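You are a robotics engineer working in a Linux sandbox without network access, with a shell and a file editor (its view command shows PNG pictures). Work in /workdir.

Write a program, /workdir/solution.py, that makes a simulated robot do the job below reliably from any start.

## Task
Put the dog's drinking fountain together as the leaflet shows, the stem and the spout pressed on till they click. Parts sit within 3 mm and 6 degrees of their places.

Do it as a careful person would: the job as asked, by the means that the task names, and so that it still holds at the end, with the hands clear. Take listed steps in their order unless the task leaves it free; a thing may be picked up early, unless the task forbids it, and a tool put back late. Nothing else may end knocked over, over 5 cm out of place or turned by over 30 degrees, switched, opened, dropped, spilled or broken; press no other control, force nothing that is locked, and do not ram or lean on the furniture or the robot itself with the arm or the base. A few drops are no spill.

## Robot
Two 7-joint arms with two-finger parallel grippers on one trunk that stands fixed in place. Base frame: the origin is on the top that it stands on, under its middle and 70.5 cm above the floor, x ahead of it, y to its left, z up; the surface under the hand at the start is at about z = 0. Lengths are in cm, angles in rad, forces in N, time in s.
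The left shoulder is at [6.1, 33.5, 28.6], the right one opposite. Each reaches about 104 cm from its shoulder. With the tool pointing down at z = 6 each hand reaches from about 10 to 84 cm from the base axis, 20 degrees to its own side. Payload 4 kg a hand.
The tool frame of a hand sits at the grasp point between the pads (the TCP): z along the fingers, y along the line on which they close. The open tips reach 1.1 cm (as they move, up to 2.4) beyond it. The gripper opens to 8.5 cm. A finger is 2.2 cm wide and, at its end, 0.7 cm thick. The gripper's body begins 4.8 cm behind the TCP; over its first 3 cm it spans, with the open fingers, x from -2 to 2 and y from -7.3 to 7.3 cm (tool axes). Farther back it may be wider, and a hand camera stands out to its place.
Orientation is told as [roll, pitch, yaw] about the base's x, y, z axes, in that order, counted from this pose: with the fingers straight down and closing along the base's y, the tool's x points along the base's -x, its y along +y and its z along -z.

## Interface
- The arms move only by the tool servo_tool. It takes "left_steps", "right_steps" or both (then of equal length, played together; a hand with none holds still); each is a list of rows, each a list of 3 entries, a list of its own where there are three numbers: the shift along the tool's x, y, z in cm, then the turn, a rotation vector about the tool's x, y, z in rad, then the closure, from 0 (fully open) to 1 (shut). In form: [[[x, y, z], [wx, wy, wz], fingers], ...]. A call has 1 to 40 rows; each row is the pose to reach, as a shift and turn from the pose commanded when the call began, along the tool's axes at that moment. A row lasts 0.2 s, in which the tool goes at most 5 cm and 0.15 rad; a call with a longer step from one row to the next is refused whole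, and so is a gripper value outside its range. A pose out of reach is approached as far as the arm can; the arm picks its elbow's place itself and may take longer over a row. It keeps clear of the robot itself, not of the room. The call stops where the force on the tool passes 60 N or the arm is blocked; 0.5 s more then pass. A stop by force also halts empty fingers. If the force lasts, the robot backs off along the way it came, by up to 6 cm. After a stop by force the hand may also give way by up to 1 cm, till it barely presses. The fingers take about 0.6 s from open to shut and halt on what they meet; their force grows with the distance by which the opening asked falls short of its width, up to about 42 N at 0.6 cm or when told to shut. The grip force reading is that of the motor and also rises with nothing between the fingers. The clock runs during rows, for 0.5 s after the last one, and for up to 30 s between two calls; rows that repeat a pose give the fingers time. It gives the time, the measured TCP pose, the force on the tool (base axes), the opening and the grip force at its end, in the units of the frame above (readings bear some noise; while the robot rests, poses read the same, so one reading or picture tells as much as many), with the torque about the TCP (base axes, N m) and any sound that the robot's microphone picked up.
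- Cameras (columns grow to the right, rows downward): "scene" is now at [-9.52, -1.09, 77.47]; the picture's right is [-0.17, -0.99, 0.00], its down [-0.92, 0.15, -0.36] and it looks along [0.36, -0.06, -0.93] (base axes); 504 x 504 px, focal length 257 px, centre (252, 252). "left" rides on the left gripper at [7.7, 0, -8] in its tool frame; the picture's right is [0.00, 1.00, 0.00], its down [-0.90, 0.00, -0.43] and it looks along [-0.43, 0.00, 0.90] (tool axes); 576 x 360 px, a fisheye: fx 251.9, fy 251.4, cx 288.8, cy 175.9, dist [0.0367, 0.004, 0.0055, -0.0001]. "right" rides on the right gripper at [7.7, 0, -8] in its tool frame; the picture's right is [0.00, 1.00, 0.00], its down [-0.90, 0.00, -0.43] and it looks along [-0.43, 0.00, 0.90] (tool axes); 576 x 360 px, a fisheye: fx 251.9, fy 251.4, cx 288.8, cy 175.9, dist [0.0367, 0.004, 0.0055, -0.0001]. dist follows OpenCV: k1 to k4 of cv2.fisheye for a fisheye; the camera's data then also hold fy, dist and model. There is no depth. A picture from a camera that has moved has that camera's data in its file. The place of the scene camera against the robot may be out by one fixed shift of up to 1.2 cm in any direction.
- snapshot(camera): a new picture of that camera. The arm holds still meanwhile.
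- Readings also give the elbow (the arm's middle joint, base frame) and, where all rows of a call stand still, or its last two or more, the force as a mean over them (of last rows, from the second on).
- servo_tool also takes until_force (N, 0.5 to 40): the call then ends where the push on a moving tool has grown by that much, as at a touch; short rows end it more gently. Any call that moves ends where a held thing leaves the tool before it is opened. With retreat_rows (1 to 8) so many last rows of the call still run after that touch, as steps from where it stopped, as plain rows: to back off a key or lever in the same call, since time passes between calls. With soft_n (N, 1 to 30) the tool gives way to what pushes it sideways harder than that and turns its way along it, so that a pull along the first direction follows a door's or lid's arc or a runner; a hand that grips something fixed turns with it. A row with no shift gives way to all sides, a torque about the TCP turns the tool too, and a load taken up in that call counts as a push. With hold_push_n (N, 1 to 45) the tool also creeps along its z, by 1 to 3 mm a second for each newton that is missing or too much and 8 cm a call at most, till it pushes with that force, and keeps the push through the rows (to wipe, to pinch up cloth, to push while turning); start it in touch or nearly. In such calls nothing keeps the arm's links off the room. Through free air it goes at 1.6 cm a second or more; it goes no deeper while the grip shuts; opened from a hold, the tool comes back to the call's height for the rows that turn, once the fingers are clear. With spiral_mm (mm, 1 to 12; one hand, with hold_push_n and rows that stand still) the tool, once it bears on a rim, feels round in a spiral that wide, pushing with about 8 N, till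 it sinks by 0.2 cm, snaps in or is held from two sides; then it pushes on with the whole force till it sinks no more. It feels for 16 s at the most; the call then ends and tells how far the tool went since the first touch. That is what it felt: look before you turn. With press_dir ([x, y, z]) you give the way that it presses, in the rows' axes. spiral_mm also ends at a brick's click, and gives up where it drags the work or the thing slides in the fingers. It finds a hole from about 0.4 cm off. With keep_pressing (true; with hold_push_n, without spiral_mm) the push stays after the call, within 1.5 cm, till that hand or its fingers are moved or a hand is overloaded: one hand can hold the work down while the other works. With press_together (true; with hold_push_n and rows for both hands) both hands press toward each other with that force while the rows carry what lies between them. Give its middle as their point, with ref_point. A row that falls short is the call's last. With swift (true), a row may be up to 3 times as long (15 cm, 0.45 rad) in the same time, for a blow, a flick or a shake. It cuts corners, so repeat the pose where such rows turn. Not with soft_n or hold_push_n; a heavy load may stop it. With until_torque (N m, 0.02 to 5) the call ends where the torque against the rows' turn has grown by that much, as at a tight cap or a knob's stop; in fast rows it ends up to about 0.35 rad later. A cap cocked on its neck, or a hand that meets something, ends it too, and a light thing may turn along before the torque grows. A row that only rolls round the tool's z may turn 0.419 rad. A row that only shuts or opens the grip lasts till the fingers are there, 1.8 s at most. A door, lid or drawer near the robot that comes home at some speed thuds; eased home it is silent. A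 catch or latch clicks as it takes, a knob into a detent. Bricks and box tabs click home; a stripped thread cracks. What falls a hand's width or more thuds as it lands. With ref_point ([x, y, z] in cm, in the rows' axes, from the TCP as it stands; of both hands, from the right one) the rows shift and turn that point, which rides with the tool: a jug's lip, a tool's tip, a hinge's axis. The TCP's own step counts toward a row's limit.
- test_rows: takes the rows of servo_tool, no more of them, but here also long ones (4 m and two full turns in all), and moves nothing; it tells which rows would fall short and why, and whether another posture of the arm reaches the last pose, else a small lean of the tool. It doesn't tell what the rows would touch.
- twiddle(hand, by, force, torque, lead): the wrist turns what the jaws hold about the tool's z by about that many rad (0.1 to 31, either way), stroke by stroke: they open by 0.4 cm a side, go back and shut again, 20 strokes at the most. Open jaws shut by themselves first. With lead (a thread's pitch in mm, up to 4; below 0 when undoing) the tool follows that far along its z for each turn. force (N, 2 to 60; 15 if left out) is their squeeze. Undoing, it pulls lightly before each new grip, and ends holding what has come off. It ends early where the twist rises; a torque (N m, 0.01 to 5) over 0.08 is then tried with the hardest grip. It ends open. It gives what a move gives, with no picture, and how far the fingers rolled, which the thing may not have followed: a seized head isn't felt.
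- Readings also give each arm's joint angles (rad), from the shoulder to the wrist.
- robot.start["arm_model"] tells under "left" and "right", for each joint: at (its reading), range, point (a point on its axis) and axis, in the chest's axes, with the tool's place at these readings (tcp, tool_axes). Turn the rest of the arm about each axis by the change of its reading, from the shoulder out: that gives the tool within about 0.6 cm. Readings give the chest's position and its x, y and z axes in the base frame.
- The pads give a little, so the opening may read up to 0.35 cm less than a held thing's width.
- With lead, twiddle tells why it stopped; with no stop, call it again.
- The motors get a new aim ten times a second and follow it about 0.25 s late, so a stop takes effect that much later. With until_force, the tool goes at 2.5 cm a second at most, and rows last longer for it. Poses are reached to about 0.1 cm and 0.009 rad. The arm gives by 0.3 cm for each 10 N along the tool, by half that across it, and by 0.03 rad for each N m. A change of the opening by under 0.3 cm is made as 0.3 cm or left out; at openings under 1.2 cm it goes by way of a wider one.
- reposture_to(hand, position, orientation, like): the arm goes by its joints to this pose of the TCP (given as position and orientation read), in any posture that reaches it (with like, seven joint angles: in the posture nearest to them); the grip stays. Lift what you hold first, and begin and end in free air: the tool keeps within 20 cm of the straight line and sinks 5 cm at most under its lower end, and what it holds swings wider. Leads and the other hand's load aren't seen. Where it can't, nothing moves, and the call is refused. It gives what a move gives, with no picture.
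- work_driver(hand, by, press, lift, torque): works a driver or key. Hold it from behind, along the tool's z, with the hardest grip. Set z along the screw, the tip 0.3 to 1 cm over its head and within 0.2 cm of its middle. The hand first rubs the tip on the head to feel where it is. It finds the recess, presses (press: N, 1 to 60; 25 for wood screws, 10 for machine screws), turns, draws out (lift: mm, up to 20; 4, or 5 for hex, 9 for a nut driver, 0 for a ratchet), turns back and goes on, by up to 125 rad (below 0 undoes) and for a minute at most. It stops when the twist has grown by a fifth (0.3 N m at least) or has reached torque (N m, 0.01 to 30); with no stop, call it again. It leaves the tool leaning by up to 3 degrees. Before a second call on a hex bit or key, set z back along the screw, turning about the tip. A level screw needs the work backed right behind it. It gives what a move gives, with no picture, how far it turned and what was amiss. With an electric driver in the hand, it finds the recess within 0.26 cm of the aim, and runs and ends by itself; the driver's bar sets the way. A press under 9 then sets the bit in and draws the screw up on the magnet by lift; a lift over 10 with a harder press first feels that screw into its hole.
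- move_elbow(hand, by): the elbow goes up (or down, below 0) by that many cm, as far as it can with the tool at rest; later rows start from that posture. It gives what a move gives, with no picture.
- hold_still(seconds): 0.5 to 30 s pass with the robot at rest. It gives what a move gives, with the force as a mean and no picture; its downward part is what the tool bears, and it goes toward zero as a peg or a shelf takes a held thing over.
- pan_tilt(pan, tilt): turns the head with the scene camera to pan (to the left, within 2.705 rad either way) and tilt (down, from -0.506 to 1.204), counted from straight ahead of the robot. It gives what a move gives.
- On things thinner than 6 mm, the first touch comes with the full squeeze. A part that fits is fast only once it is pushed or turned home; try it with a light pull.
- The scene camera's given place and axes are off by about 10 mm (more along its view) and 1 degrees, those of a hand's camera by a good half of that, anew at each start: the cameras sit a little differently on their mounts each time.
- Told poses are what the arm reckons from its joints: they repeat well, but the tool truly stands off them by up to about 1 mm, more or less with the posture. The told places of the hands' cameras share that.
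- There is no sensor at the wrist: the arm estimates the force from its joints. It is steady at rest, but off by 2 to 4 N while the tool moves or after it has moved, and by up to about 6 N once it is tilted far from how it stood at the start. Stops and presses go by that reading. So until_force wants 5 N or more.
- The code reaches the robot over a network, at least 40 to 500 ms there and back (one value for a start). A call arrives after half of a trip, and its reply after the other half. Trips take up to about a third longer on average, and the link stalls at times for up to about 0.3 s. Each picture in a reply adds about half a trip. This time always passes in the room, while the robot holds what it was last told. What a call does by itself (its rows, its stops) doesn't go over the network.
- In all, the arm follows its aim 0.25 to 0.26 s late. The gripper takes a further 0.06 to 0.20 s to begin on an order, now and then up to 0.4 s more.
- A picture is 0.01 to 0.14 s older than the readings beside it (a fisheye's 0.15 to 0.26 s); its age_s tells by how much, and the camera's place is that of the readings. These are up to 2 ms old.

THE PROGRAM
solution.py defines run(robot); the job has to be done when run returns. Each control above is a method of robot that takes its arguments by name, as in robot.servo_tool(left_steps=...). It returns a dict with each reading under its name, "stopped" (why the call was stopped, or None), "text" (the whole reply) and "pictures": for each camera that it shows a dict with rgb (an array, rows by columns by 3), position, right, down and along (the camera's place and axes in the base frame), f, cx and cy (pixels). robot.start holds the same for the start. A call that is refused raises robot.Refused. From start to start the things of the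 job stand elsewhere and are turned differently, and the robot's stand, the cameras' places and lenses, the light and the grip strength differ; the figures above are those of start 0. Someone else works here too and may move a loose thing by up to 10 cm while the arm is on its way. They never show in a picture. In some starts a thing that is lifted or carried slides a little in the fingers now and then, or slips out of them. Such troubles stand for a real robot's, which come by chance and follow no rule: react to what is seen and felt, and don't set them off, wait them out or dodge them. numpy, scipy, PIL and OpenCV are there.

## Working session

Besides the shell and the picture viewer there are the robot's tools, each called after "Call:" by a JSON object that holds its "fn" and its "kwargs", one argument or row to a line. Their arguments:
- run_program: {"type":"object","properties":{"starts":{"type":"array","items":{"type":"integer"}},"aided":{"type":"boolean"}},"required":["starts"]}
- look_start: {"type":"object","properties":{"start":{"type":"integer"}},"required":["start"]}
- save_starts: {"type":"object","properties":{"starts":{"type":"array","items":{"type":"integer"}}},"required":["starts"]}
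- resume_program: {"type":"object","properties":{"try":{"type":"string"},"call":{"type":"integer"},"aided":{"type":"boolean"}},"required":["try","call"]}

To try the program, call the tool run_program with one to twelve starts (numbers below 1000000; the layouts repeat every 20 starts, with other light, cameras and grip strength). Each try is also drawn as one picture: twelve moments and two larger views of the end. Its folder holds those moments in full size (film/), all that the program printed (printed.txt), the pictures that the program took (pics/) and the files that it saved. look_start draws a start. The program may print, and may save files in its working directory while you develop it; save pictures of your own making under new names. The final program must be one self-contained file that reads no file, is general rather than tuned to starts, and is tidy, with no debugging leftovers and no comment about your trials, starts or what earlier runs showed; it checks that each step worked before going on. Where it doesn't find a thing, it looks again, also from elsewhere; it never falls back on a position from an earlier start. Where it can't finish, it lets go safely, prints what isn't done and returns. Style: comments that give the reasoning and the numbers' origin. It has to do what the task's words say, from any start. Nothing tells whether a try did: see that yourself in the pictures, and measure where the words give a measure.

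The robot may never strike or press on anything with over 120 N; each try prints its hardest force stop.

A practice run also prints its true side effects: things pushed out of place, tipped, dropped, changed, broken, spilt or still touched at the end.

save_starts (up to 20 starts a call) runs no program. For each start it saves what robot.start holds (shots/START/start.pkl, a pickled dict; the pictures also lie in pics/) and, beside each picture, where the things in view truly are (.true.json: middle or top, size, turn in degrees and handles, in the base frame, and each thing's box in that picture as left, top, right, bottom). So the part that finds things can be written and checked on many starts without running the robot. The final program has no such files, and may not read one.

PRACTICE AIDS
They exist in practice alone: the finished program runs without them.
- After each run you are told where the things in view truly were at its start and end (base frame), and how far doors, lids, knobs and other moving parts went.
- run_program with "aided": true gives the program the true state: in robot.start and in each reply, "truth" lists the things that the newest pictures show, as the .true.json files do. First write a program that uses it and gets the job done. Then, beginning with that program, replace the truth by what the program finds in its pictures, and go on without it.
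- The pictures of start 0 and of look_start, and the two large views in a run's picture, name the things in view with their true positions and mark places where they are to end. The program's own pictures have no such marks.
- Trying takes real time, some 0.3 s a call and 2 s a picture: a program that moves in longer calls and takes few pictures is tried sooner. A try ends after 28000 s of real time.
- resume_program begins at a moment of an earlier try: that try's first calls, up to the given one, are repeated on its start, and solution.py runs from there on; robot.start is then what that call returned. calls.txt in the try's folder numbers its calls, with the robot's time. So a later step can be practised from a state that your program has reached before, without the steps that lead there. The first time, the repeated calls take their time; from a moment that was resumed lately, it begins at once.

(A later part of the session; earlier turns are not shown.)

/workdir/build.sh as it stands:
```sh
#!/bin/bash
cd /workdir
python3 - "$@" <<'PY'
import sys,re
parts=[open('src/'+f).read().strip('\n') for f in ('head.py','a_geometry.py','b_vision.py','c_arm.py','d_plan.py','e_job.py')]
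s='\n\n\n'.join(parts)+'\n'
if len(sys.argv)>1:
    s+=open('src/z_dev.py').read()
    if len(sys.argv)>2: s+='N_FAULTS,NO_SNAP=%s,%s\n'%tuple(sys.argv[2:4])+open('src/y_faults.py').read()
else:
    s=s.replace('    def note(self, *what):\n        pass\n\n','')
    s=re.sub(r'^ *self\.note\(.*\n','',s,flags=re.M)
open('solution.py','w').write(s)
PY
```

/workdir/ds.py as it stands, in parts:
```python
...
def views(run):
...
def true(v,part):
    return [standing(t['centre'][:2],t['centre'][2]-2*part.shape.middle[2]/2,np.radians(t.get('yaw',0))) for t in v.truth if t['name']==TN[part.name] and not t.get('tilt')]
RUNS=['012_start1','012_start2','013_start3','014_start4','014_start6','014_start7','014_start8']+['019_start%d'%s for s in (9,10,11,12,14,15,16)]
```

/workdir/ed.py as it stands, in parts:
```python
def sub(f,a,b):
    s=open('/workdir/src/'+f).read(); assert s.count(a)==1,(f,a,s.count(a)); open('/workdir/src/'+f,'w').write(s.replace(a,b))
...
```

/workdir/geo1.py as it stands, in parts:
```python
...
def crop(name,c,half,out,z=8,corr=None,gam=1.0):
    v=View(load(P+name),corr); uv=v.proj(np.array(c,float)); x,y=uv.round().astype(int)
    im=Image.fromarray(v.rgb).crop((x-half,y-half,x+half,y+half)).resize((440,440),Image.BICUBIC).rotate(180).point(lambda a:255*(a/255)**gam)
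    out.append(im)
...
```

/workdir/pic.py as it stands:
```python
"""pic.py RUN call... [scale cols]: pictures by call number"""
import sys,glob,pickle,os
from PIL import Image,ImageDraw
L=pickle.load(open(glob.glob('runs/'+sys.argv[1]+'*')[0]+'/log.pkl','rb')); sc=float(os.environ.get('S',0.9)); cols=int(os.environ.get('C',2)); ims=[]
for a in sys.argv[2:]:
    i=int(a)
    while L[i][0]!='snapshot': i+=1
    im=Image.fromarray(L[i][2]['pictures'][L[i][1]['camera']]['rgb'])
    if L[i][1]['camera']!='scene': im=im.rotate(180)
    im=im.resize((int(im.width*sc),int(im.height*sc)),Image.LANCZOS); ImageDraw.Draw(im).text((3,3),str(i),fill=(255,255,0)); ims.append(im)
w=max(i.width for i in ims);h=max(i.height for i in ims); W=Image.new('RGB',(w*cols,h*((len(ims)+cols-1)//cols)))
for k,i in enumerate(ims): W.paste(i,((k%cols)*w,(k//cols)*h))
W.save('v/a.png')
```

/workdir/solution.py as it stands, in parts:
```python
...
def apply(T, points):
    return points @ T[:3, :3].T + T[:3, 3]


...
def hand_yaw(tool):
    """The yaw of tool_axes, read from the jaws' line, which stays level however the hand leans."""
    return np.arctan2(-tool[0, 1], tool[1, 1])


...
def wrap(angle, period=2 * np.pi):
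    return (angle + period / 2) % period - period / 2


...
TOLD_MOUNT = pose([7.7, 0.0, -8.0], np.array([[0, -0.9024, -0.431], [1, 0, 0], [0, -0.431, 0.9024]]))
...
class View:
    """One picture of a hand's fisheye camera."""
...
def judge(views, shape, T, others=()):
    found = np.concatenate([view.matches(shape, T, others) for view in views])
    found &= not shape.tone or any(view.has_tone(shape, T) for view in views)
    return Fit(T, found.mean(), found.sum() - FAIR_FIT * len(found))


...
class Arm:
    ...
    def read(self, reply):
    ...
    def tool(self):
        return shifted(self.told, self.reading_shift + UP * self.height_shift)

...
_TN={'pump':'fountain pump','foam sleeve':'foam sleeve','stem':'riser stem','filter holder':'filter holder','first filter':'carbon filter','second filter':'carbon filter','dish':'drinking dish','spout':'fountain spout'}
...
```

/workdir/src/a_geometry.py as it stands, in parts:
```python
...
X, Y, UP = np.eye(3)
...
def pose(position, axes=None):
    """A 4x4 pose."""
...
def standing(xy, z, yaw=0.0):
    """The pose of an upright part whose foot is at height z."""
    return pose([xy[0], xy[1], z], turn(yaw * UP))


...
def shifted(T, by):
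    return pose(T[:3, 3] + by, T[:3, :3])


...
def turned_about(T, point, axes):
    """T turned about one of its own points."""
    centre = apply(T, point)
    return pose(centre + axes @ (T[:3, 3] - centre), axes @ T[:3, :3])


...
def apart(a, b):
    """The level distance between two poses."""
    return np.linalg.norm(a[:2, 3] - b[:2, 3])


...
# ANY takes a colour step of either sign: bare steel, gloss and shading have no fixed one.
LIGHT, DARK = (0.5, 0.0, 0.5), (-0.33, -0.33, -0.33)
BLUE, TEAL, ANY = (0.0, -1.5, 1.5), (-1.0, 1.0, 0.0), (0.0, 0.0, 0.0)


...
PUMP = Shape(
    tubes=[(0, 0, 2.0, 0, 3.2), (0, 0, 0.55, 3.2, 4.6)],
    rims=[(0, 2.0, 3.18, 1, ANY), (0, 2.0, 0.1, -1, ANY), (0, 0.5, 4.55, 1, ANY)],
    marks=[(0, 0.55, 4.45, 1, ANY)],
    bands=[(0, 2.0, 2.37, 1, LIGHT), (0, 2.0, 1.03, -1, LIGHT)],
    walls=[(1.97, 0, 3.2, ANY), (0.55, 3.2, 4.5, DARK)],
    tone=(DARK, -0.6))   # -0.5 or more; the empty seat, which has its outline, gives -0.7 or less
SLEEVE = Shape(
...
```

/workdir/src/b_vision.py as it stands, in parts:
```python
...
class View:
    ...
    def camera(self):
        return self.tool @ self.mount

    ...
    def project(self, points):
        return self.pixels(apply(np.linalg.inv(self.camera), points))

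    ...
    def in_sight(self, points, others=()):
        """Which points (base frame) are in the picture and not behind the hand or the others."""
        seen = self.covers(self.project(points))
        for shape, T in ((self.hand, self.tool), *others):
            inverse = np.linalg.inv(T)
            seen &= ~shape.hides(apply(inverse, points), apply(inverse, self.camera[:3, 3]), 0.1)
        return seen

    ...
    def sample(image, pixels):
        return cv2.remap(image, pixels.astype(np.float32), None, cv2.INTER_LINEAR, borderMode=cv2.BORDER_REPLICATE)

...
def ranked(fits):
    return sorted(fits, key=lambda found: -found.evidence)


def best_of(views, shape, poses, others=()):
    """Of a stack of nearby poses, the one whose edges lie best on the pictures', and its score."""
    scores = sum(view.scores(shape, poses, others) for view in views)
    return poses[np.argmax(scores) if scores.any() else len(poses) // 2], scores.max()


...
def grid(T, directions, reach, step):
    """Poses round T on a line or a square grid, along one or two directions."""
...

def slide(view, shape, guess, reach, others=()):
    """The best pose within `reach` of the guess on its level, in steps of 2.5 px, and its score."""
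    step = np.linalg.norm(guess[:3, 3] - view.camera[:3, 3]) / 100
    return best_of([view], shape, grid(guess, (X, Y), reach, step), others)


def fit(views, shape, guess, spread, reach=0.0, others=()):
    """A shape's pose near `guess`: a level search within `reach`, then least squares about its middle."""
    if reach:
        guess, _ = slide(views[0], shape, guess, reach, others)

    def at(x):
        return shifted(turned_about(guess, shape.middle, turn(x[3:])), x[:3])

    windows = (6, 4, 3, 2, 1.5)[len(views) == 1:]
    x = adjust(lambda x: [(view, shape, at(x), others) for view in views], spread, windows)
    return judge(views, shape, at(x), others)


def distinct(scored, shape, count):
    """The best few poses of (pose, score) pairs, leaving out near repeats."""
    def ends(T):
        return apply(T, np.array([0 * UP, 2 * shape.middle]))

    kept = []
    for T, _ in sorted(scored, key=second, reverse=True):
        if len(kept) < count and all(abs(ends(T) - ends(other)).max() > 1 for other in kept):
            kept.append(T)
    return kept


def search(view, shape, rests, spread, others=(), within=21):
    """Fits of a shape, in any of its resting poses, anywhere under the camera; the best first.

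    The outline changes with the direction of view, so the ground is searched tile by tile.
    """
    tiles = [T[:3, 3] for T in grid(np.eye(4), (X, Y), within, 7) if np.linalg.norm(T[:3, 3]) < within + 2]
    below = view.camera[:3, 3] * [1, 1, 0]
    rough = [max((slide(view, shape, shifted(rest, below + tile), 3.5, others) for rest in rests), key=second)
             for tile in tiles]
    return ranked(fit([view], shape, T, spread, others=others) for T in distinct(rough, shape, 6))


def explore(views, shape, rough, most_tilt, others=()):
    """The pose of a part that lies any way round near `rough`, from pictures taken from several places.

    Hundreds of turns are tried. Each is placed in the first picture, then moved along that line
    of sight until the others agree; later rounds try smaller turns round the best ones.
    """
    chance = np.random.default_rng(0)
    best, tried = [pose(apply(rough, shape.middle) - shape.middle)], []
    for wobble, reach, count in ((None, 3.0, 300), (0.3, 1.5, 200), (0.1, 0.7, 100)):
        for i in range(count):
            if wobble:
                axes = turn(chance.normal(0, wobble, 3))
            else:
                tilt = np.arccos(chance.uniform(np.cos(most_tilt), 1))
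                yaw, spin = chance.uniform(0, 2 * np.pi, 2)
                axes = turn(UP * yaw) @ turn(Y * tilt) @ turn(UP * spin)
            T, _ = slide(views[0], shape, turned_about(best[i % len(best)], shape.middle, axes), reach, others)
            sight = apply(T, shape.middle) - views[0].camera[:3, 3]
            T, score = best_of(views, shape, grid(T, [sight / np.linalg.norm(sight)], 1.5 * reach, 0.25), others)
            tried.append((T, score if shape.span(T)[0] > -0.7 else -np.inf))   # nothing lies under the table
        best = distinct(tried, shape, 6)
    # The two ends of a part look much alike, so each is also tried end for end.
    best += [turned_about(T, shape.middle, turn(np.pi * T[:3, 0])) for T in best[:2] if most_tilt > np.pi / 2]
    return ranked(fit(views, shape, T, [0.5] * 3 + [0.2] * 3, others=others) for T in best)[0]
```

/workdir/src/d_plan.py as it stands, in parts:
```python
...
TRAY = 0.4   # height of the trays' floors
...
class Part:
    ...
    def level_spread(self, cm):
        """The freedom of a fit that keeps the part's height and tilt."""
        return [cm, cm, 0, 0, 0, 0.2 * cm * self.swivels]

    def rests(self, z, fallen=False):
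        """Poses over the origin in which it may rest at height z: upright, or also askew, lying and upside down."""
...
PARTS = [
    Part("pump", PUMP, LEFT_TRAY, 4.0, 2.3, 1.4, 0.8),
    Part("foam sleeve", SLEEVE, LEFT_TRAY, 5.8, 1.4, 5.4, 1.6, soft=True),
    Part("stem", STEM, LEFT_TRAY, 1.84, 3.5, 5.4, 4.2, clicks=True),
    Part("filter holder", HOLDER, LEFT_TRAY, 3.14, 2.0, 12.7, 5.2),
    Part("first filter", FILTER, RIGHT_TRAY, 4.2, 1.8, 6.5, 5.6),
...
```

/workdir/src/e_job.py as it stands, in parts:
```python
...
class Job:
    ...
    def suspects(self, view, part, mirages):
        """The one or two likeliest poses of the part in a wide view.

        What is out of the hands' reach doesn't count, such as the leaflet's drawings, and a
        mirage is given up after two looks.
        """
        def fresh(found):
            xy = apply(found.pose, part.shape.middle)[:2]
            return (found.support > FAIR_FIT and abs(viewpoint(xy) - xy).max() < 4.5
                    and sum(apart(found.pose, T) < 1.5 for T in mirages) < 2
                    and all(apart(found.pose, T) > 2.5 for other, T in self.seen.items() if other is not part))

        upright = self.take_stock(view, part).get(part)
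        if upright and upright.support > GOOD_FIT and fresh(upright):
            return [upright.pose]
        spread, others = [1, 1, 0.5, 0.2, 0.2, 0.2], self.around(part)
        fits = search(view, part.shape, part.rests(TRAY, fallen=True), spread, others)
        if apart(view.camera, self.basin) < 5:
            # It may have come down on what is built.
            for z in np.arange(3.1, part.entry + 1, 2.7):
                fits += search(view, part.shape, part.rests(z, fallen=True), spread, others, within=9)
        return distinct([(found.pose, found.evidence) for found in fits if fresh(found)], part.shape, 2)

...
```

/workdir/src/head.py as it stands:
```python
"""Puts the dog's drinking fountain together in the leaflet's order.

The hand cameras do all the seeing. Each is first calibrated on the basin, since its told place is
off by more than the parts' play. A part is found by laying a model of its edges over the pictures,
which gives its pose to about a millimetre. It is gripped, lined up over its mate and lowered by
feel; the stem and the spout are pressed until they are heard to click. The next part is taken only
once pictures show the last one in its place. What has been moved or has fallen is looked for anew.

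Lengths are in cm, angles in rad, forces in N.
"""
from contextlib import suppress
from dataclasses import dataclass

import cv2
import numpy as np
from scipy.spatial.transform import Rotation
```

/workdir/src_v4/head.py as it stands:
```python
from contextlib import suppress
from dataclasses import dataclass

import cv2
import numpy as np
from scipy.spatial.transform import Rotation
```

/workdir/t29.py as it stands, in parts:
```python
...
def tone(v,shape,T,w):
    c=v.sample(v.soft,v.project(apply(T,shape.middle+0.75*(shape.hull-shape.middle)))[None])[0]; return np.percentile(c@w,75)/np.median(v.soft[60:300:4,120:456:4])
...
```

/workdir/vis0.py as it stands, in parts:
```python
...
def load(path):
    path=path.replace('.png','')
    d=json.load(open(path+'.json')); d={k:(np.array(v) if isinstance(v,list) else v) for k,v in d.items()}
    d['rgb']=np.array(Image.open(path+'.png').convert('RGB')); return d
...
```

```bash
cd /workdir && sed -n '85,150p' runs/027_start827/dev.txt | grep -v "repost\|spot\|confirm" | cut -c1-150 | head -52
```

```text
  .134 close filter holder 0.90 [35.56 27.09  0.38] err [ 0.06 -0.01 -0.02] tilt 0/0 yaw 0.0
  .134 plan filter holder left yaw 1.54 lean -0.00 cost 1.14 [35.57 27.09  3.94]
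  .142 grip filter holder 0.45 [ 0.04 -0.    3.72] err [0.08 0.   0.03] tilt 1/0 yaw 7.6
  .142 basin  0.88 [ 29.99 -12.83   0.04] err [0.09 0.07] yaw -0.4
  .142 mate stem 0.97 [ 30.08 -12.88   4.2 ] err [ 0.08  0.02 -0.1 ] tilt 0/0
  .144 grip filter holder 0.46 [ 0.04 -0.    3.73] err [0.08 0.   0.04] tilt 1/0 yaw 7.9
  .146 down filter holder short 1.53 F [ 3.7 -1.2  0.2] at [ 30.19 -12.86   6.73] yaw 1.64 lean 0.00
  .147 grip filter holder 0.24 [0.04 0.   3.74] err [ 0.07  0.03 -0.01] tilt 1/0 yaw 6.8
   #148 t=318.6 ['the left tool went since the first touch: [0.0, -0.01, -0.03]']
  .148 down filter holder short 1.52 F [ 4.7 -0.6  8.8] at [ 30.2  -12.89   6.72] yaw 1.65 lean 0.00
the filter holder stops 1.5 cm above its place; lining it up again
  .152 grip filter holder 0.42 [0.03 0.   3.7 ] err [0.04 0.05 0.05] tilt 1/0 yaw 8.7
  .152 basin  0.85 [ 29.97 -12.93   0.02] err [ 0.07 -0.03] yaw -0.4
  .152 mate stem 0.97 [ 30.06 -12.92   4.2 ] err [ 0.06 -0.02 -0.1 ] tilt 0/0
  .154 grip filter holder 0.44 [ 0.04 -0.01  3.7 ] err [0.02 0.03 0.06] tilt 1/0 yaw 9.1
  .156 down filter holder short 1.55 F [ 2.2 -1.3  0.4] at [ 30.1  -12.99   6.75] yaw 1.63 lean -0.00
  .157 grip filter holder 0.29 [0.04 0.02 3.72] err [ 0.09  0.02 -0.03] tilt 1/0 yaw 8.3
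   #158 t=348.1 ['the left tool went since the first touch: [0.03, -0.03, -0.03]']
  .158 down filter holder short 1.48 F [2.8 0.2 9.4] at [ 30.16 -13.01   6.68] yaw 1.63 lean 0.00
the filter holder stops 1.5 cm above its place; lining it up again
  .161 grip filter holder 0.42 [ 0.04 -0.    4.02] err [ 0.04  0.04 -0.05] tilt 1/0 yaw 9.6
  .161 basin  0.85 [ 29.97 -12.91  -0.01] err [ 0.07 -0.01] yaw -0.4
  .161 mate stem 0.97 [ 30.04 -12.91   4.2 ] err [ 0.04 -0.01 -0.1 ] tilt 0/0
  .163 grip filter holder 0.41 [ 0.04 -0.01  4.02] err [0.02 0.03 0.02] tilt 1/0 yaw 10.0
  .165 down filter holder short 1.87 F [ 2.6 -0.5  1.5] at [ 30.02 -12.93   7.07] yaw 1.64 lean 0.00
  .166 grip filter holder 0.30 [0.04 0.01 4.03] err [0.05 0.06 0.  ] tilt 1/0 yaw 9.6
   #167 t=376.4 ['the left tool went since the first touch: [0.13, 0.09, -0.04]']
  .167 down filter holder short 1.80 F [3.8 0.3 7.5] at [ 30.18 -12.85   7.  ] yaw 1.65 lean 0.00
the filter holder stops 1.8 cm above its place; lining it up again
the filter holder doesn't go in
  .167 setdown filter holder left ('yaw 1.54 lean -0.00 tilt 0.00', array([35.57, 27.09,  0.4 ]))
  .180 close filter holder 0.88 [35.62 26.99  0.45] err [ 0.02 -0.02  0.05] tilt 0/0 yaw -0.4
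  .182 explore filter holder 0.90 [35.61 26.99  0.45] err [ 0.01 -0.02  0.05] tilt 0/0 yaw -0.5
  .182 plan filter holder left yaw 1.37 lean -0.00 cost 1.19 [35.62 27.    3.94]
  .190 grip filter holder 0.80 [-0.02  0.01  3.61] err [ 0.06 -0.04 -0.04] tilt 1/0 yaw 0.4
  .190 basin  1.00 [ 29.99 -12.88   0.02] err [0.09 0.02] yaw -0.4
  .190 mate stem 0.97 [ 30.05 -12.9    4.2 ] err [ 0.05 -0.   -0.1 ] tilt 0/0
  .192 grip filter holder 0.47 [0.   0.02 3.67] err [ 0.03  0.   -0.05] tilt 1/0 yaw 4.9
  .194 down filter holder short 1.39 F [ 2.1  0.1 -0.2] at [ 30.05 -12.95   6.59] yaw 1.63 lean 0.00
  .195 grip filter holder 0.27 [-0.01  0.05  3.71] err [ 0.01  0.03 -0.11] tilt 1/0 yaw 4.7
   #196 t=453.9 ['the left tool went since the first touch: [0.31, 0.04, -0.65]', 'stopped in row 7 (left hand): it sank and bears again, or is held f
  .196 down filter holder short 0.74 F [ 0.9 -1.2  0.7] at [ 30.38 -12.87   5.94] yaw 1.67 lean -0.01
the filter holder stops 0.7 cm above its place; lining it up again
  .199 grip filter holder 0.34 [-0.02  0.06  3.77] err [-0.03  0.09 -0.13] tilt 1/4 yaw 4.7
  .199 basin  0.96 [ 29.99 -12.93   0.01] err [ 0.09 -0.03] yaw -0.4
  .199 mate stem 0.97 [ 30.02 -12.82   4.2 ] err [ 0.12 -0.02 -0.1 ] tilt 0/0
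  .201 grip filter holder 0.33 [-0.01  0.06  3.81] err [-0.03  0.06 -0.23] tilt 1/4 yaw 6.2
  .204 down filter holder short 1.41 F [ 2.8 -0.3  2.1] at [ 30.02 -12.88   6.61] yaw 1.63 lean 0.00
  .205 grip filter holder 0.26 [0.   0.05 3.67] err [-0.03  0.   -0.09] tilt 1/0 yaw 5.8
   #206 t=483.4 ['the left tool went since the first touch: [-0.03, -0.04, -0.02]']
  .206 down filter holder short 1.31 F [ 4.5 -0.6  8.5] at [ 30.01 -12.93   6.51] yaw 1.62 lean 0.00
the filter holder stops 1.3 cm above its place; lining it up again
```

```bash
cd /workdir && cat ds.py | head -50; cat > t30.py <<'EOF'
"""true in-hand motion between snapshots"""
import glob,re,pickle,numpy as np
from solution import *
from solution import _TN
for d in sorted(glob.glob('runs/02[1267]_*')):
    try: txt=open(d+'/dev.txt').read()
    except: continue
    L=pickle.load(open(d+'/log.pkl','rb')); prev=None; out=[]
    for m in re.finditer(r'^  \.(\d+) (confirm|grip|plan) ([a-z ]+?) (?:\d|left|right)',txt,re.M):
        i,kind,name=int(m[1]),m[2],m[3]
        if kind=='plan': prev=None; continue
        if L[i][0]!='snapshot': continue
        cam=L[i][1]['camera']; v=View(L[i][2]['pictures'][cam],TOLD_MOUNT,8)
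        T=[t for t in L[i][2]['truth'] if t['name']==_TN[name]]
        if not T: continue
        t=min(T,key=lambda t:np.linalg.norm(t['centre']-v.tool[:3,3]))
        p=apply(np.linalg.inv(v.tool),np.array(t['centre'])); yaw=t['yaw']-np.degrees(hand_yaw(v.tool))
        cur=(p,yaw,t.get('tilt'))
        if kind=='grip' and prev and np.linalg.norm(p)<9:
            dp=p-prev[0]; dy=wrap(yaw-prev[1],360)
            if np.linalg.norm(dp[[0,2]])>0.22 or abs(dy)>2.5 or abs(cur[2]-prev[2])>2: out.append('%d %s dx%.1f dz%.1f yaw%+.0f tilt%d'%(i,name[-6:],dp[0],dp[2],dy,cur[2]))
        prev=cur
    if out: print(d[5:],' | '.join(out))
EOF
python3 t30.py
```

```text
"""dataset helpers: views with calibrated mounts and true poses"""
import re
from dev import *
TN={'pump':'fountain pump','foam sleeve':'foam sleeve','stem':'riser stem','filter holder':'filter holder','first filter':'carbon filter','second filter':'carbon filter','dish':'drinking dish','spout':'fountain spout'}
def views(run):
    d=glob.glob('/workdir/runs/'+run)[0]; L=pickle.load(open(d+'/log.pkl','rb')); cal={}
    for l in open(d+'/dev.txt'):
        m=re.match(r'\s+\.(\d+) calib +(\w+) \[(.*?)\] \[(.*?)\] \[(.*?)\]',l)
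        if m: f=lambda s:np.array(s.split(),float); cal[m[2]]=(TOLD_MOUNT@pose(f(m[3]),turn(f(m[4])/1000)),f(m[5])[2])
    out={}; last=L[0][2]
    for i,(n,kw,r) in enumerate(L):
        if 'left_width' in r: last=r
        if n=='snapshot' and kw['camera'] in cal:
            s=kw['camera']; v=View(r['pictures'][s],cal[s][0],last[s+'_width']); v.tool=raised(v.tool,-cal[s][1]); v.truth=r.get('truth',[]); v.side=s; v.opening=last[s+'_width']; out[i]=v
    return out
def notes(run,kind):
    d=glob.glob('/workdir/runs/'+run)[0]
    return [(int(m[1]),next(p for p in PARTS if m[2].startswith(p.name))) for l in open(d+'/dev.txt') if (m:=re.match(r'\s+\.(\d+) '+kind+r' (\w.*)',l))]
def true(v,part):
    return [standing(t['centre'][:2],t['centre'][2]-2*part.shape.middle[2]/2,np.radians(t.get('yaw',0))) for t in v.truth if t['name']==TN[part.name] and not t.get('tilt')]
RUNS=['012_start1','012_start2','013_start3','014_start4','014_start6','014_start7','014_start8']+['019_start%d'%s for s in (9,10,11,12,14,15,16)]
021_start12 141 filter dx-0.3 dz0.0 yaw-1 tilt0 | 166 filter dx-0.3 dz0.0 yaw-1 tilt0
021_start13 187 dish dx-0.1 dz0.6 yaw-1 tilt0
022_start4 63 sleeve dx0.0 dz0.2 yaw+3 tilt1 | 65 sleeve dx-0.3 dz0.5 yaw+0 tilt0
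022_start5 91 stem dx-0.0 dz0.0 yaw+3 tilt0 | 118 holder dx-0.0 dz-0.1 yaw-4 tilt1 | 191 dish dx-0.1 dz0.7 yaw+3 tilt0 | 215 spout dx0.0 dz0.1 yaw-5 tilt0
026_start3 63 sleeve dx-0.0 dz0.5 yaw+4 tilt0 | 88 stem dx0.0 dz0.1 yaw+4 tilt0
026_start34 295 spout dx-0.1 dz0.4 yaw-5 tilt0
027_start1069 62 sleeve dx-0.2 dz0.2 yaw-4 tilt1
027_start1311 166 filter dx-0.1 dz0.0 yaw-5 tilt0
027_start464 73 sleeve dx0.1 dz1.1 yaw+3 tilt2 | 155 filter dx-0.3 dz-0.2 yaw+0 tilt0 | 179 filter dx-0.4 dz0.0 yaw+1 tilt0
027_start585 62 sleeve dx-0.1 dz0.2 yaw-4 tilt1 | 186 dish dx0.1 dz0.2 yaw+2 tilt0
027_start706 154 filter dx-0.1 dz-0.0 yaw+3 tilt0 | 200 dish dx-0.1 dz0.1 yaw+4 tilt0
027_start827 65 pump dx-0.0 dz0.5 yaw-4 tilt1 | 142 holder dx-0.0 dz0.2 yaw-7 tilt0 | 161 holder dx0.0 dz0.3 yaw-1 tilt0 | 192 holder dx0.1 dz0.0 yaw-5 tilt0 | 199 holder dx0.0 dz0.1 yaw-1 tilt4 | 205 holder dx-0.0 dz0.0 yaw+0 tilt0 | 317 dish dx-0.0 dz0.4 yaw-2 tilt0
027_start948 80 sleeve dx-0.1 dz0.3 yaw+4 tilt0 | 205 dish dx-0.1 dz0.0 yaw+3 tilt0
```

```bash
cd /workdir && python3 - <<'EOF'
import glob,re,numpy as np
for d in sorted(glob.glob('runs/02[1267]_*')):
    try: txt=open(d+'/dev.txt').read()
    except: continue
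    out=[]
    for m in re.finditer(r'^  \.(\d+) grip ([a-z ]+?) (\d\.\d+) \[(.*?)\] err \[(.*?)\] tilt (\d+)/(\d+)(?: yaw (.*))?',txt,re.M):
        e=np.array(m[5].split(),float)
        if np.linalg.norm(e)<3 and 'start827' not in d and (np.linalg.norm(e[:2])>0.25 or abs(e[2])>0.25 or float(m[3])<0.6 or abs(float(m[8] or 0))>1.5): out.append('%s %s s%s e%s %s'%(m[1],m[2][-6:],m[3],e,m[8] or ''))
    if out: print(d[5:],' | '.join(out))
EOF
grep -n "filter" runs/027_start464/dev.txt | grep "confirm\|grip\|down\|plan" | grep -v holder | cut -c1-150; grep -n "sleeve" runs/027_start464/dev.txt | grep "grip\|down" | cut -c1-150
```

```text
021_start12 40 pump s0.32 e[-0.06  0.07 -1.13]  | 143 filter s0.86 e[ 0.24  0.13 -0.08]  | 190 dish s0.87 e[ 0.24  0.15 -0.06] 
021_start13 40 pump s0.41 e[ 0.11 -0.06 -1.4 ]  | 141 filter s0.90 e[ 0.1  -0.24 -0.05] 
022_start0 41 pump s0.58 e[ 0.    0.04 -0.13] 
026_start84 87 stem s0.86 e[-0.02 -0.08 -0.27] 
027_start222 49 pump s0.00 e[ 0.02 -0.01 -0.1 ] 
027_start464 205 dish s0.91 e[ 0.21  0.18 -0.01] 
81:  .147 plan first filter right yaw -0.00 lean 0.30 cost 1.60 [ 21.54 -24.98   3.76]
82:  .149 confirm first filter 1.00 [ 21.11 -25.03   0.4 ] err [0.21 0.17 0.  ] tilt 0/0
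83:  .151 confirm first filter 0.98 [ 21.12 -25.03   0.4 ] err [0.22 0.17 0.  ] tilt 0/0
84:  .155 grip first filter 0.94 [-0.58  0.01  3.42] err [ 0.14  0.15 -0.11] tilt 1/0
88:  .157 grip first filter 0.85 [-0.61  0.01  3.45] err [ 0.08  0.16 -0.15] tilt 1/0
89:  .159 down first filter short -0.10 F [ 1.  -0.7  1.6] at [23.81 -6.68  5.5 ] yaw -1.26 lean 0.29
95:  .171 plan second filter right yaw -0.00 lean -0.00 cost 1.03 [ 30.05 -25.65   3.62]
96:  .173 confirm second filter 1.00 [ 30.08 -25.63   0.4 ] err [0.18 0.17 0.  ] tilt 0/0
97:  .175 confirm second filter 0.96 [ 30.07 -25.68   0.4 ] err [0.17 0.12 0.  ] tilt 0/0
98:  .179 grip second filter 0.87 [-0.03 -0.02  3.24] err [0.06 0.17 0.01] tilt 1/0
102:  .181 grip second filter 0.93 [-0.05  0.02  3.26] err [0.15 0.15 0.01] tilt 1/0
103:  .183 down second filter short -0.03 F [-0.3 -0.4  1.5] at [24.55  1.84  5.57] yaw -1.50 lean 0.00
41:  .73 grip foam sleeve 0.93 [-0.14 -0.01  3.65] err [-0.07  0.14  0.04] tilt 1/2
43:  .75 grip foam sleeve 0.99 [-0.16 -0.01  3.77] err [-0.07  0.1   0.06] tilt 1/2
45:  .80 down foam sleeve short -0.02 F [ 0.2 -0.6  0.7] at [24.11 -2.44  3.18] yaw -0.00 lean 0.07
```

```bash
cd /workdir && S=0.8 C=3 python3 pic.py 027_start827 35 142 147 && cp v/a.png v/b.png && S=0.8 C=3 python3 pic.py 027_start222 49 && python3 -c "
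from PIL import Image
a=Image.open('v/b.png'); b=Image.open('v/a.png'); w=a.width//3; W=Image.new('RGB',(2*w,2*a.height)); W.paste(a.crop((0,0,2*w,a.height)),(0,0)); W.paste(a.crop((2*w,0,3*w,a.height)),(0,a.height)); W.paste(b.crop((0,0,w,a.height)),(w,a.height)); W.save('v/a.png')"
cat > t31.py <<'EOF'
"""tone statistics for the pump"""
from ds import *
from multiprocessing import Pool
def val(v,shape,T):
    core=v.sample(v.soft,v.project(apply(T,shape.middle+0.75*(shape.hull-shape.middle)))[None])
    return np.percentile(core@shape.tone[0],75)/np.median(v.soft[60:300:4,120:456:4])
def one(run):
    V=views(run); part=PARTS[0]; out=[]; seat=[]
    for k,v in V.items():
        Ts=true(v,part)
        if any(t['name']=='foam sleeve' and 2.5<t['centre'][2]<3 for t in v.truth): break
        for T in Ts:
            if apart(T,v.camera)<16 and v.in_sight(apply(T,PUMP.hull)).mean()>.6: out.append((round(val(v,PUMP,T),2),k))
        b=[t for t in v.truth if t['name']=='fountain basin']
        if b and not any(T[2,3]>.7 and T[2,3]<1 for T in Ts):
            T=standing(b[0]['centre'][:2],0.8)
            if apart(T,v.camera)<16 and v.in_sight(apply(T,PUMP.hull)).mean()>.9: seat.append(round(val(v,PUMP,T),2))
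    return run,[(float(a),k) for a,k in sorted(out)[:3]],max(seat,default=None)
if __name__=='__main__':
  with Pool(2) as P:
    for r in P.map(one,[d[5:] for d in sorted(glob.glob('runs/02[67]_*'))]): print(*r)
EOF
python3 t31.py
```

```text
026_start3 [(-0.47, 63), (-0.46, 40), (-0.45, 48)] -0.51
026_start34 [(-0.51, 127), (-0.49, 109), (-0.47, 142)] -0.37
026_start84 [(-0.54, 62), (-0.5, 28), (-0.47, 48)] -0.47
026_start86 [(-0.45, 40), (-0.44, 62), (-0.43, 48)] -0.41
027_start101 [(-0.61, 62), (-0.59, 48), (-0.49, 40)] -0.46
027_start1069 [(-0.5, 62), (-0.48, 48), (-0.47, 40)] -0.54
027_start1190 [(-0.41, 30), (-0.41, 62), (-0.4, 46)] -0.4
027_start1311 [(-0.56, 40), (-0.54, 48), (-0.52, 62)] -0.51
027_start1432 [(-0.5, 41), (-0.48, 63), (-0.46, 49)] -0.43
027_start222 [(-0.59, 49), (-0.51, 47), (-0.51, 71)] -0.53
027_start343 [(-0.53, 40), (-0.47, 48), (-0.46, 62)] -0.53
027_start464 [(-0.51, 73), (-0.5, 40), (-0.48, 49)] -0.51
027_start585 [(-0.58, 62), (-0.56, 48), (-0.49, 38)] -0.45
027_start706 [(-0.48, 77), (-0.43, 30), (-0.43, 52)] -0.32
027_start827 [(-0.5, 57), (-0.48, 51), (-0.47, 37)] -0.45
027_start948 [(-0.47, 80), (-0.46, 66), (-0.45, 58)] -0.43
```

View /workdir/v/a.png

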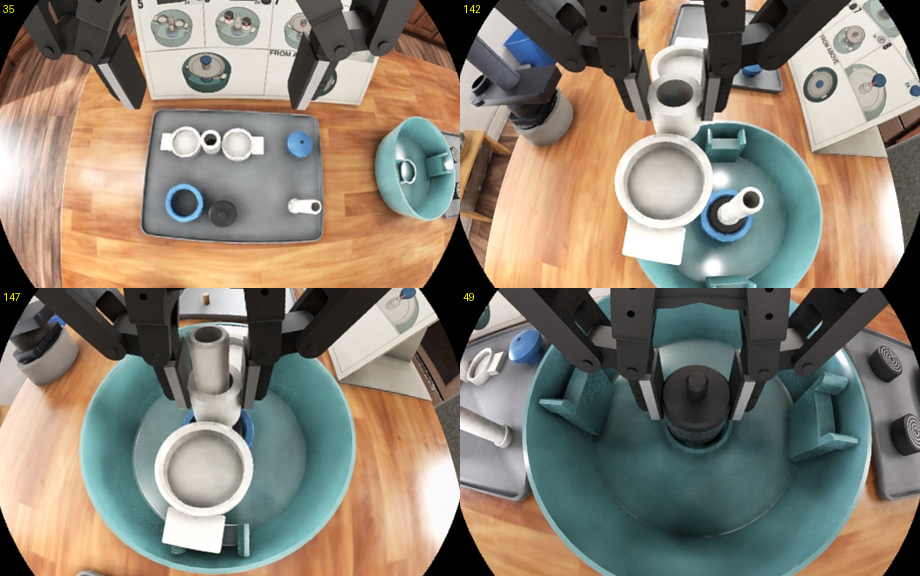

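```bash
cd /workdir && cat > t31.py <<'EOF'
"""tone statistics for the pump"""
from ds import *
from multiprocessing import Pool
def val(v,shape,T):
    core=v.sample(v.soft,v.project(apply(T,shape.middle+0.75*(shape.hull-shape.middle)))[None])[0]
    return core,np.median(v.soft[60:300:4,120:456:4]),np.percentile(v.soft[60:300:4,120:456:4],85)
def one(run):
    V=views(run); part=PARTS[0]; out=[]
    for k,v in V.items():
        Ts=true(v,part)
        if any(t['name']=='foam sleeve' and 2.5<t['centre'][2]<3 for t in v.truth): break
        for T in Ts:
            if apart(T,v.camera)<16 and v.in_sight(apply(T,PUMP.hull)).mean()>.6: out.append(('pump',run,k,val(v,PUMP,T)))
        b=[t for t in v.truth if t['name']=='fountain basin']
        if b and not any(t['name']=='fountain pump' and np.hypot(*np.subtract(t['centre'],b[0]['centre'])[:2])<12 for t in v.truth):
            T=standing(b[0]['centre'][:2],0.8)
            if apart(T,v.camera)<16 and v.in_sight(apply(T,PUMP.hull)).mean()>.9: out.append(('seat',run,k,val(v,PUMP,T)))
        for p in (PARTS[1],PARTS[7]):
            for T in true(v,p):
                if apart(T,v.camera)<16 and T[2,3]<.6 and v.in_sight(apply(T,PUMP.hull)).mean()>.9: out.append((p.name,run,k,val(v,PUMP,T)))
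    return out
if __name__=='__main__':
  np.set_printoptions(precision=2)
  with Pool(2) as P: R=sum(P.map(one,[d[5:] for d in sorted(glob.glob('runs/02[267]_*'))]+RUNS),[])
  for cue in (DARK,(0.5,-1,-0.5),(1,-1.3,-0.7),(1,-1,-1),(1.5,-1.5,-1)):
    for ref in (1,2):
      print(cue,ref,*['%s %s'%(n[-6:],np.percentile([np.percentile(x[0]@cue,75)/x[ref] for m,_,_,x in R if m==n],[0,2,50] if n=='pump' else [50,98,100])) for n in ('pump','seat','foam sleeve','spout')])
EOF
python3 t31.py
```

```text
(-0.33, -0.33, -0.33) 1 pump [-0.72 -0.54 -0.4 ] seat [-0.81 -0.67 -0.63] sleeve [-0.27 -0.18 -0.14] spout [-0.91 -0.8  -0.75]
(-0.33, -0.33, -0.33) 2 pump [-0.47 -0.36 -0.26] seat [-0.55 -0.43 -0.4 ] sleeve [-0.18 -0.12 -0.1 ] spout [-0.59 -0.52 -0.48]
(0.5, -1, -0.5) 1 pump [-0.94 -0.58 -0.4 ] seat [-1.06 -0.86 -0.81] sleeve [-0.3  -0.2  -0.16] spout [-1.23 -1.08 -1.04]
(0.5, -1, -0.5) 2 pump [-0.61 -0.38 -0.27] seat [-0.71 -0.57 -0.52] sleeve [-0.2  -0.14 -0.11] spout [-0.82 -0.68 -0.64]
(1, -1.3, -0.7) 1 pump [-1.1 -0.6 -0.4] seat [-1.19 -0.96 -0.91] sleeve [-0.32 -0.21 -0.17] spout [-1.46 -1.27 -1.23]
(1, -1.3, -0.7) 2 pump [-0.72 -0.4  -0.27] seat [-0.81 -0.64 -0.59] sleeve [-0.22 -0.14 -0.12] spout [-0.97 -0.81 -0.71]
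(1, -1, -1) 1 pump [-1.17 -0.6  -0.4 ] seat [-1.2  -0.95 -0.9 ] sleeve [-0.33 -0.22 -0.18] spout [-1.57 -1.35 -1.29]
(1, -1, -1) 2 pump [-0.76 -0.41 -0.27] seat [-0.81 -0.64 -0.59] sleeve [-0.22 -0.15 -0.13] spout [-1.03 -0.87 -0.72]
(1.5, -1.5, -1) 1 pump [-1.29 -0.62 -0.4 ] seat [-1.34 -1.05 -1.01] sleeve [-0.34 -0.22 -0.19] spout [-1.72 -1.48 -1.28]
(1.5, -1.5, -1) 2 pump [-0.83 -0.41 -0.27] seat [-0.91 -0.71 -0.65] sleeve [-0.23 -0.15 -0.13] spout [-1.14 -0.95 -0.71]
```

```bash
cd /workdir && python3 - <<'EOF'
from ed import *
sub(g,"""    tone=(DARK, -0.6))   # -0.5 or more; the empty seat, which has its outline, gives -0.7 or less""",
"""    tone=(BLACK, -0.8))   # -0.6 or more; the empty seat, which has its outline, gives -0.9 or less""")
sub(g,"""LIGHT, DARK = (0.5, 0.0, 0.5), (-0.33, -0.33, -0.33)
BLUE, TEAL, ANY = (0.0, -1.5, 1.5), (-1.0, 1.0, 0.0), (0.0, 0.0, 0.0)
""","""LIGHT, DARK, ANY = (0.5, 0.0, 0.5), (-0.33, -0.33, -0.33), (0.0, 0.0, 0.0)
BLUE, TEAL, BLACK = (0.0, -1.5, 1.5), (-1.0, 1.0, 0.0), (1.0, -1.0, -1.0)   # black: dark, and not teal
""")
sub(v,'''def slide(view, shape, guess, reach, others=()):
    """The best pose within `reach` of the guess on its level, in steps of 2.5 px, and its score."""
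    step = np.linalg.norm(guess[:3, 3] - view.camera[:3, 3]) / 100
    return best_of([view], shape, grid(guess, (X, Y), reach, step), others)
''','''def level_grid(view, T, reach):
    """Poses within `reach` of T on its level, in steps of 2.5 px."""
    return grid(T, (X, Y), reach, np.linalg.norm(T[:3, 3] - view.camera[:3, 3]) / 100)
''')
sub(v,"guess, _ = slide(views[0], shape, guess, reach, others)","guess, _ = best_of(views[:1], shape, level_grid(views[0], guess, reach), others)")
sub(v,"""            T, _ = slide(views[0], shape, turned_about(best[i % len(best)], shape.middle, axes), reach, others)
""","""            T = turned_about(best[i % len(best)], shape.middle, axes)
            T, _ = best_of(views[:1], shape, level_grid(views[0], T, reach), others)
""")
sub(v,'''def distinct(scored, shape, count):
    """The best few poses of (pose, score) pairs, leaving out near repeats."""
    def ends(T):
        return apply(T, np.array([0 * UP, 2 * shape.middle]))

    kept = []
    for T, _ in sorted(scored, key=second, reverse=True):
        if len(kept) < count and all(abs(ends(T) - ends(other)).max() > 1 for other in kept):
            kept.append(T)
    return kept
''','''def distinct(scored, points, gap, count):
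    """The best few poses of (pose, score) pairs, each two of which put one of the points over `gap` apart."""
    kept = []
    for T, _ in sorted(scored, key=second, reverse=True):
        if len(kept) < count and all(abs(apply(T - other, points)).max() > gap for other in kept):
            kept.append(T)
    return kept
''')
sub(v,'''    The outline changes with the direction of view, so the ground is searched tile by tile.
    """
    tiles = [T[:3, 3] for T in grid(np.eye(4), (X, Y), within, 7) if np.linalg.norm(T[:3, 3]) < within + 2]
    below = view.camera[:3, 3] * [1, 1, 0]
    rough = [max((slide(view, shape, shifted(rest, below + tile), 3.5, others) for rest in rests), key=second)
             for tile in tiles]
    return ranked(fit([view], shape, T, spread, others=others) for T in distinct(rough, shape, 6))
''','''    The outline changes with the direction of view, so the ground is searched tile by tile.
    Each tile names two places, since a look-alike may stand right beside the part.
    """
    tiles = [T[:3, 3] for T in grid(np.eye(4), (X, Y), within, 7) if np.linalg.norm(T[:3, 3]) < within + 2]
    rough = []
    for tile, rest in product(tiles, rests):
        poses = level_grid(view, shifted(rest, view.camera[:3, 3] * [1, 1, 0] + tile), 3.5)
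        scores = view.scores(shape, poses, others)
        aside = np.linalg.norm((poses - poses[np.argmax(scores)])[:, :2, 3], axis=1) > 3
        rough += [(poses[i], scores[i]) for i in (np.argmax(scores), np.argmax(np.where(aside, scores, -np.inf)))]
    return ranked(fit([view], shape, T, spread, others=others) for T in distinct(rough, shape.middle, 1.5, 8))
''')
sub(v,"best = distinct(tried, shape, 6)","best = distinct(tried, np.outer([0, 2], shape.middle), 1.0, 6)")
sub(j,"return distinct([(found.pose, found.evidence) for found in fits if fresh(found)], part.shape, 2)",
"return distinct([(found.pose, found.evidence) for found in fits if fresh(found)], part.shape.middle, 1.5, 2)")
sub('head.py',"from dataclasses import dataclass\n","from dataclasses import dataclass\nfrom itertools import product\n")
EOF
grep -n "slide(\|distinct(" src/*.py t2[0-9].py t1[0-9].py | cut -c1-140; ./build.sh dev; cat > t32.py <<'EOF'
from ds import *
import time
V=views('027_start827')
for k in (35,37,53):
    v=V[k]; part=PARTS[0]; t=time.time()
    F=search(v,part.shape,part.rests(TRAY),part.level_spread(1))
    print(k,[(f.pose[:2,3].round(1).tolist(),round(float(f.support),2)) for f in F[:4]],true(v,part)[0][:2,3],time.time()-t)
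EOF
python3 t32.py; python3 t20.py; cat t25.py | head -30; cat t26.py | head -30
```

```text
src/b_vision.py:205:def distinct(scored, points, gap, count):
src/b_vision.py:227:    return ranked(fit([view], shape, T, spread, others=others) for T in distinct(rough, shape.middle, 1.5, 8))
src/b_vision.py:251:        best = distinct(tried, np.outer([0, 2], shape.middle), 1.0, 6)
src/e_job.py:214:        return distinct([(found.pose, found.evidence) for found in fits if fresh(found)], part.shape.middle, 1.5, 2)
t19.py:11:for P in true(v,PARTS[4]): print(slide(v,FILTER,P,1)[1], len(v.edges(FILTER,P)))
35 [([28.8, 0.3], 0.64), ([25.8, 30.9], 0.63), ([35.1, 27.3], 0.61), ([44.2, 11.0], 0.0)] [24.4 25.1] 0.5559544563293457
37 [([24.5, 25.0], 0.88), ([28.7, 0.3], 0.62), ([25.9, 30.8], 0.58), ([34.8, 27.1], 0.47)] [24.4 25.1] 0.5503084659576416
53 [([24.4, 25.0], 0.96), ([25.6, 31.3], 0.64), ([35.0, 27.0], 0.54), ([24.5, 11.4], 0.53)] [24.4 25.1] 0.5378797054290771
0 1.2 3 pump 24/24/24 sleeve 40/40/40 stem 36/36/36 spout 36/36/36 filter 74/74/74 dish 40/40/40
1.0 1.2 3 pump 24/24/24 sleeve 40/40/40 stem 36/36/36 spout 36/36/36 filter 74/74/74 dish 40/40/40
1.5 1.2 3 pump 22/23/24 sleeve 40/40/40 stem 36/36/36 spout 36/36/36 filter 59/73/74 dish 40/40/40
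"""offline recovery planning from fallen poses"""
from t14 import *
from scipy.spatial import cKDTree
from collections import Counter
rng=np.random.default_rng(int(sys.argv[1])); n=0; C=Counter(); WH=[int(a) for a in sys.argv[3]]
while n<int(sys.argv[2]):
    s=rng.integers(20); job=layout(s); k=rng.choice(WH); part=PARTS[k]
    if len(job.seen)<8: continue
    for p in PARTS[:k]: job.spots[p]=job.seen.pop(p); job.placed[p]=np.linalg.inv(job.basin)@job.home(p)
    job.spots[part]=job.seen.pop(part); u=rng.uniform(0,1)**2
    xy=job.spots[part][:2,3]*(1-u)+job.basin[:2,3]*u+rng.normal(0,3.5,2); tilt=rng.choice([90,90,90,180] if not part.flat else [15])
    T=turned_about(np.eye(4),part.shape.middle,Rotation.from_euler('yz',[tilt,rng.uniform(0,360)],degrees=True).as_matrix()); T=shifted(T,[*xy,TRAY-part.shape.span(T)[0]])
    pts=apply(T,part.shape.hull); oth=np.vstack([apply(T2,sh.hull) for sh,T2 in job.around(part)])
    if cKDTree(oth).query(pts)[0].min()<0.6 or min(apart(T,T2) for sh,T2 in job.around(part))<3 or pts[:,0].max()>40: continue
    n+=1; out=[]; t0=time.process_time(); T0=T; res='many'
    for i in range(6):
        job.seen[part]=T; finder=max(job.sighted,key=lambda a:a.out*(T[1,3]-job.basin[1,3]))
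        try: arm,tool=job.plan_grip(finder,part,T,[])
        except Trouble: res='nogrip'; break
        held=np.linalg.inv(tool)@T; job.seen.pop(part); o='%s%+.1f/%.2f'%(arm.side[0],hand_yaw(tool),hand_lean(tool))
        if tilt_of(T)<UPRIGHT and job.seating(arm,part,held)[0] is not None: res=i; break
        G,c=job.setting_down(arm,part,held); tl=G@np.linalg.inv(held); out.append(o+'>%+.1f/%.2f t%.1f'%(hand_yaw(tl),hand_lean(tl),tilt_of(G)))
        T=standing(apply(G,part.shape.middle),TRAY,yaw_of(G)) if tilt_of(G)<0.45 else G
    C[part.name,tilt,res]+=1
    if res not in(1,2,3): print(s,part.name,tilt,apply(T0,part.shape.middle).round(0),'basin %.0f'%np.linalg.norm(apply(T0,part.shape.middle)[:2]-job.basin[:2,3]),res,' | '.join(out[:3]),'cpu %.0f'%(time.process_time()-t0),flush=True)
print(sorted((k[0],int(k[1]),str(k[2]),v) for k,v in C.items()))
from t14 import *
V=views('025_start26'); v=V[272] if isinstance(V,dict) else None
job=layout(26); part=PARTS[7]
for p in PARTS[:7]: job.spots[p]=job.seen.pop(p); job.placed[p]=np.linalg.inv(job.basin)@job.home(p)
job.seen.pop(part); spread,others=[1,1,.5,.2,.2,.2],job.around(part)
print([t for t in v.truth if 'spout' in t['name']], v.camera[:3,3])
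for z in (0.4,3.1,5.8,8.5,11.2):
    for f in search(v,part.shape,part.rests(z,fallen=True),spread,others,within=9 if z>1 else 21)[:3]: print(z,apply(f.pose,part.shape.middle).round(1),'%.0f'%np.degrees(tilt_of(f.pose)),'%.2f %.0f'%(f.support,f.evidence))
```

```bash
cd /workdir && cat > t32.py <<'EOF'
from ds import *
import solution as S
V=views('027_start827'); part=PARTS[0]; old=S.distinct
def spy(scored,p,g,c):
    sc=dict((id(T),s) for T,s in scored); k=old(scored,p,g,14); print([(T[:2,3].round(0).tolist(),round(float(sc[id(T)]))) for T in k]); return k[:c]
S.distinct=spy
for k in (35,37):
    v=V[k]; T=true(v,part)[0]
    print(k,v.scores(PUMP,T[None]),judge([v],PUMP,T).support,fit([v],PUMP,T,part.level_spread(1),1.0).support,v.camera[:3,3])
    S.search(v,part.shape,part.rests(TRAY),part.level_spread(1))
EOF
python3 t32.py
```

```text
35 [29.14] 0.961038961038961 0.922077922077922 [26.4  24.22 32.83]
[([26.0, 31.0], 47), ([51.0, 27.0], 44), ([35.0, 27.0], 38), ([50.0, 31.0], 33), ([29.0, 0.0], 27), ([35.0, 13.0], 27), ([44.0, 11.0], 26), ([36.0, 31.0], 24), ([24.0, 25.0], 24), ([46.0, 26.0], 22), ([24.0, 12.0], 21), ([35.0, 23.0], 19), ([40.0, 35.0], 18), ([26.0, 28.0], 17)]
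37 [32.84] 0.974025974025974 0.8701298701298701 [26.32 24.26 32.74]
[([26.0, 31.0], 46), ([51.0, 27.0], 44), ([51.0, 30.0], 37), ([35.0, 27.0], 36), ([29.0, 0.0], 27), ([35.0, 13.0], 27), ([44.0, 11.0], 25), ([24.0, 25.0], 24), ([26.0, 12.0], 22), ([49.0, 28.0], 21), ([46.0, 27.0], 21), ([36.0, 31.0], 21), ([35.0, 23.0], 19), ([40.0, 35.0], 17)]
```

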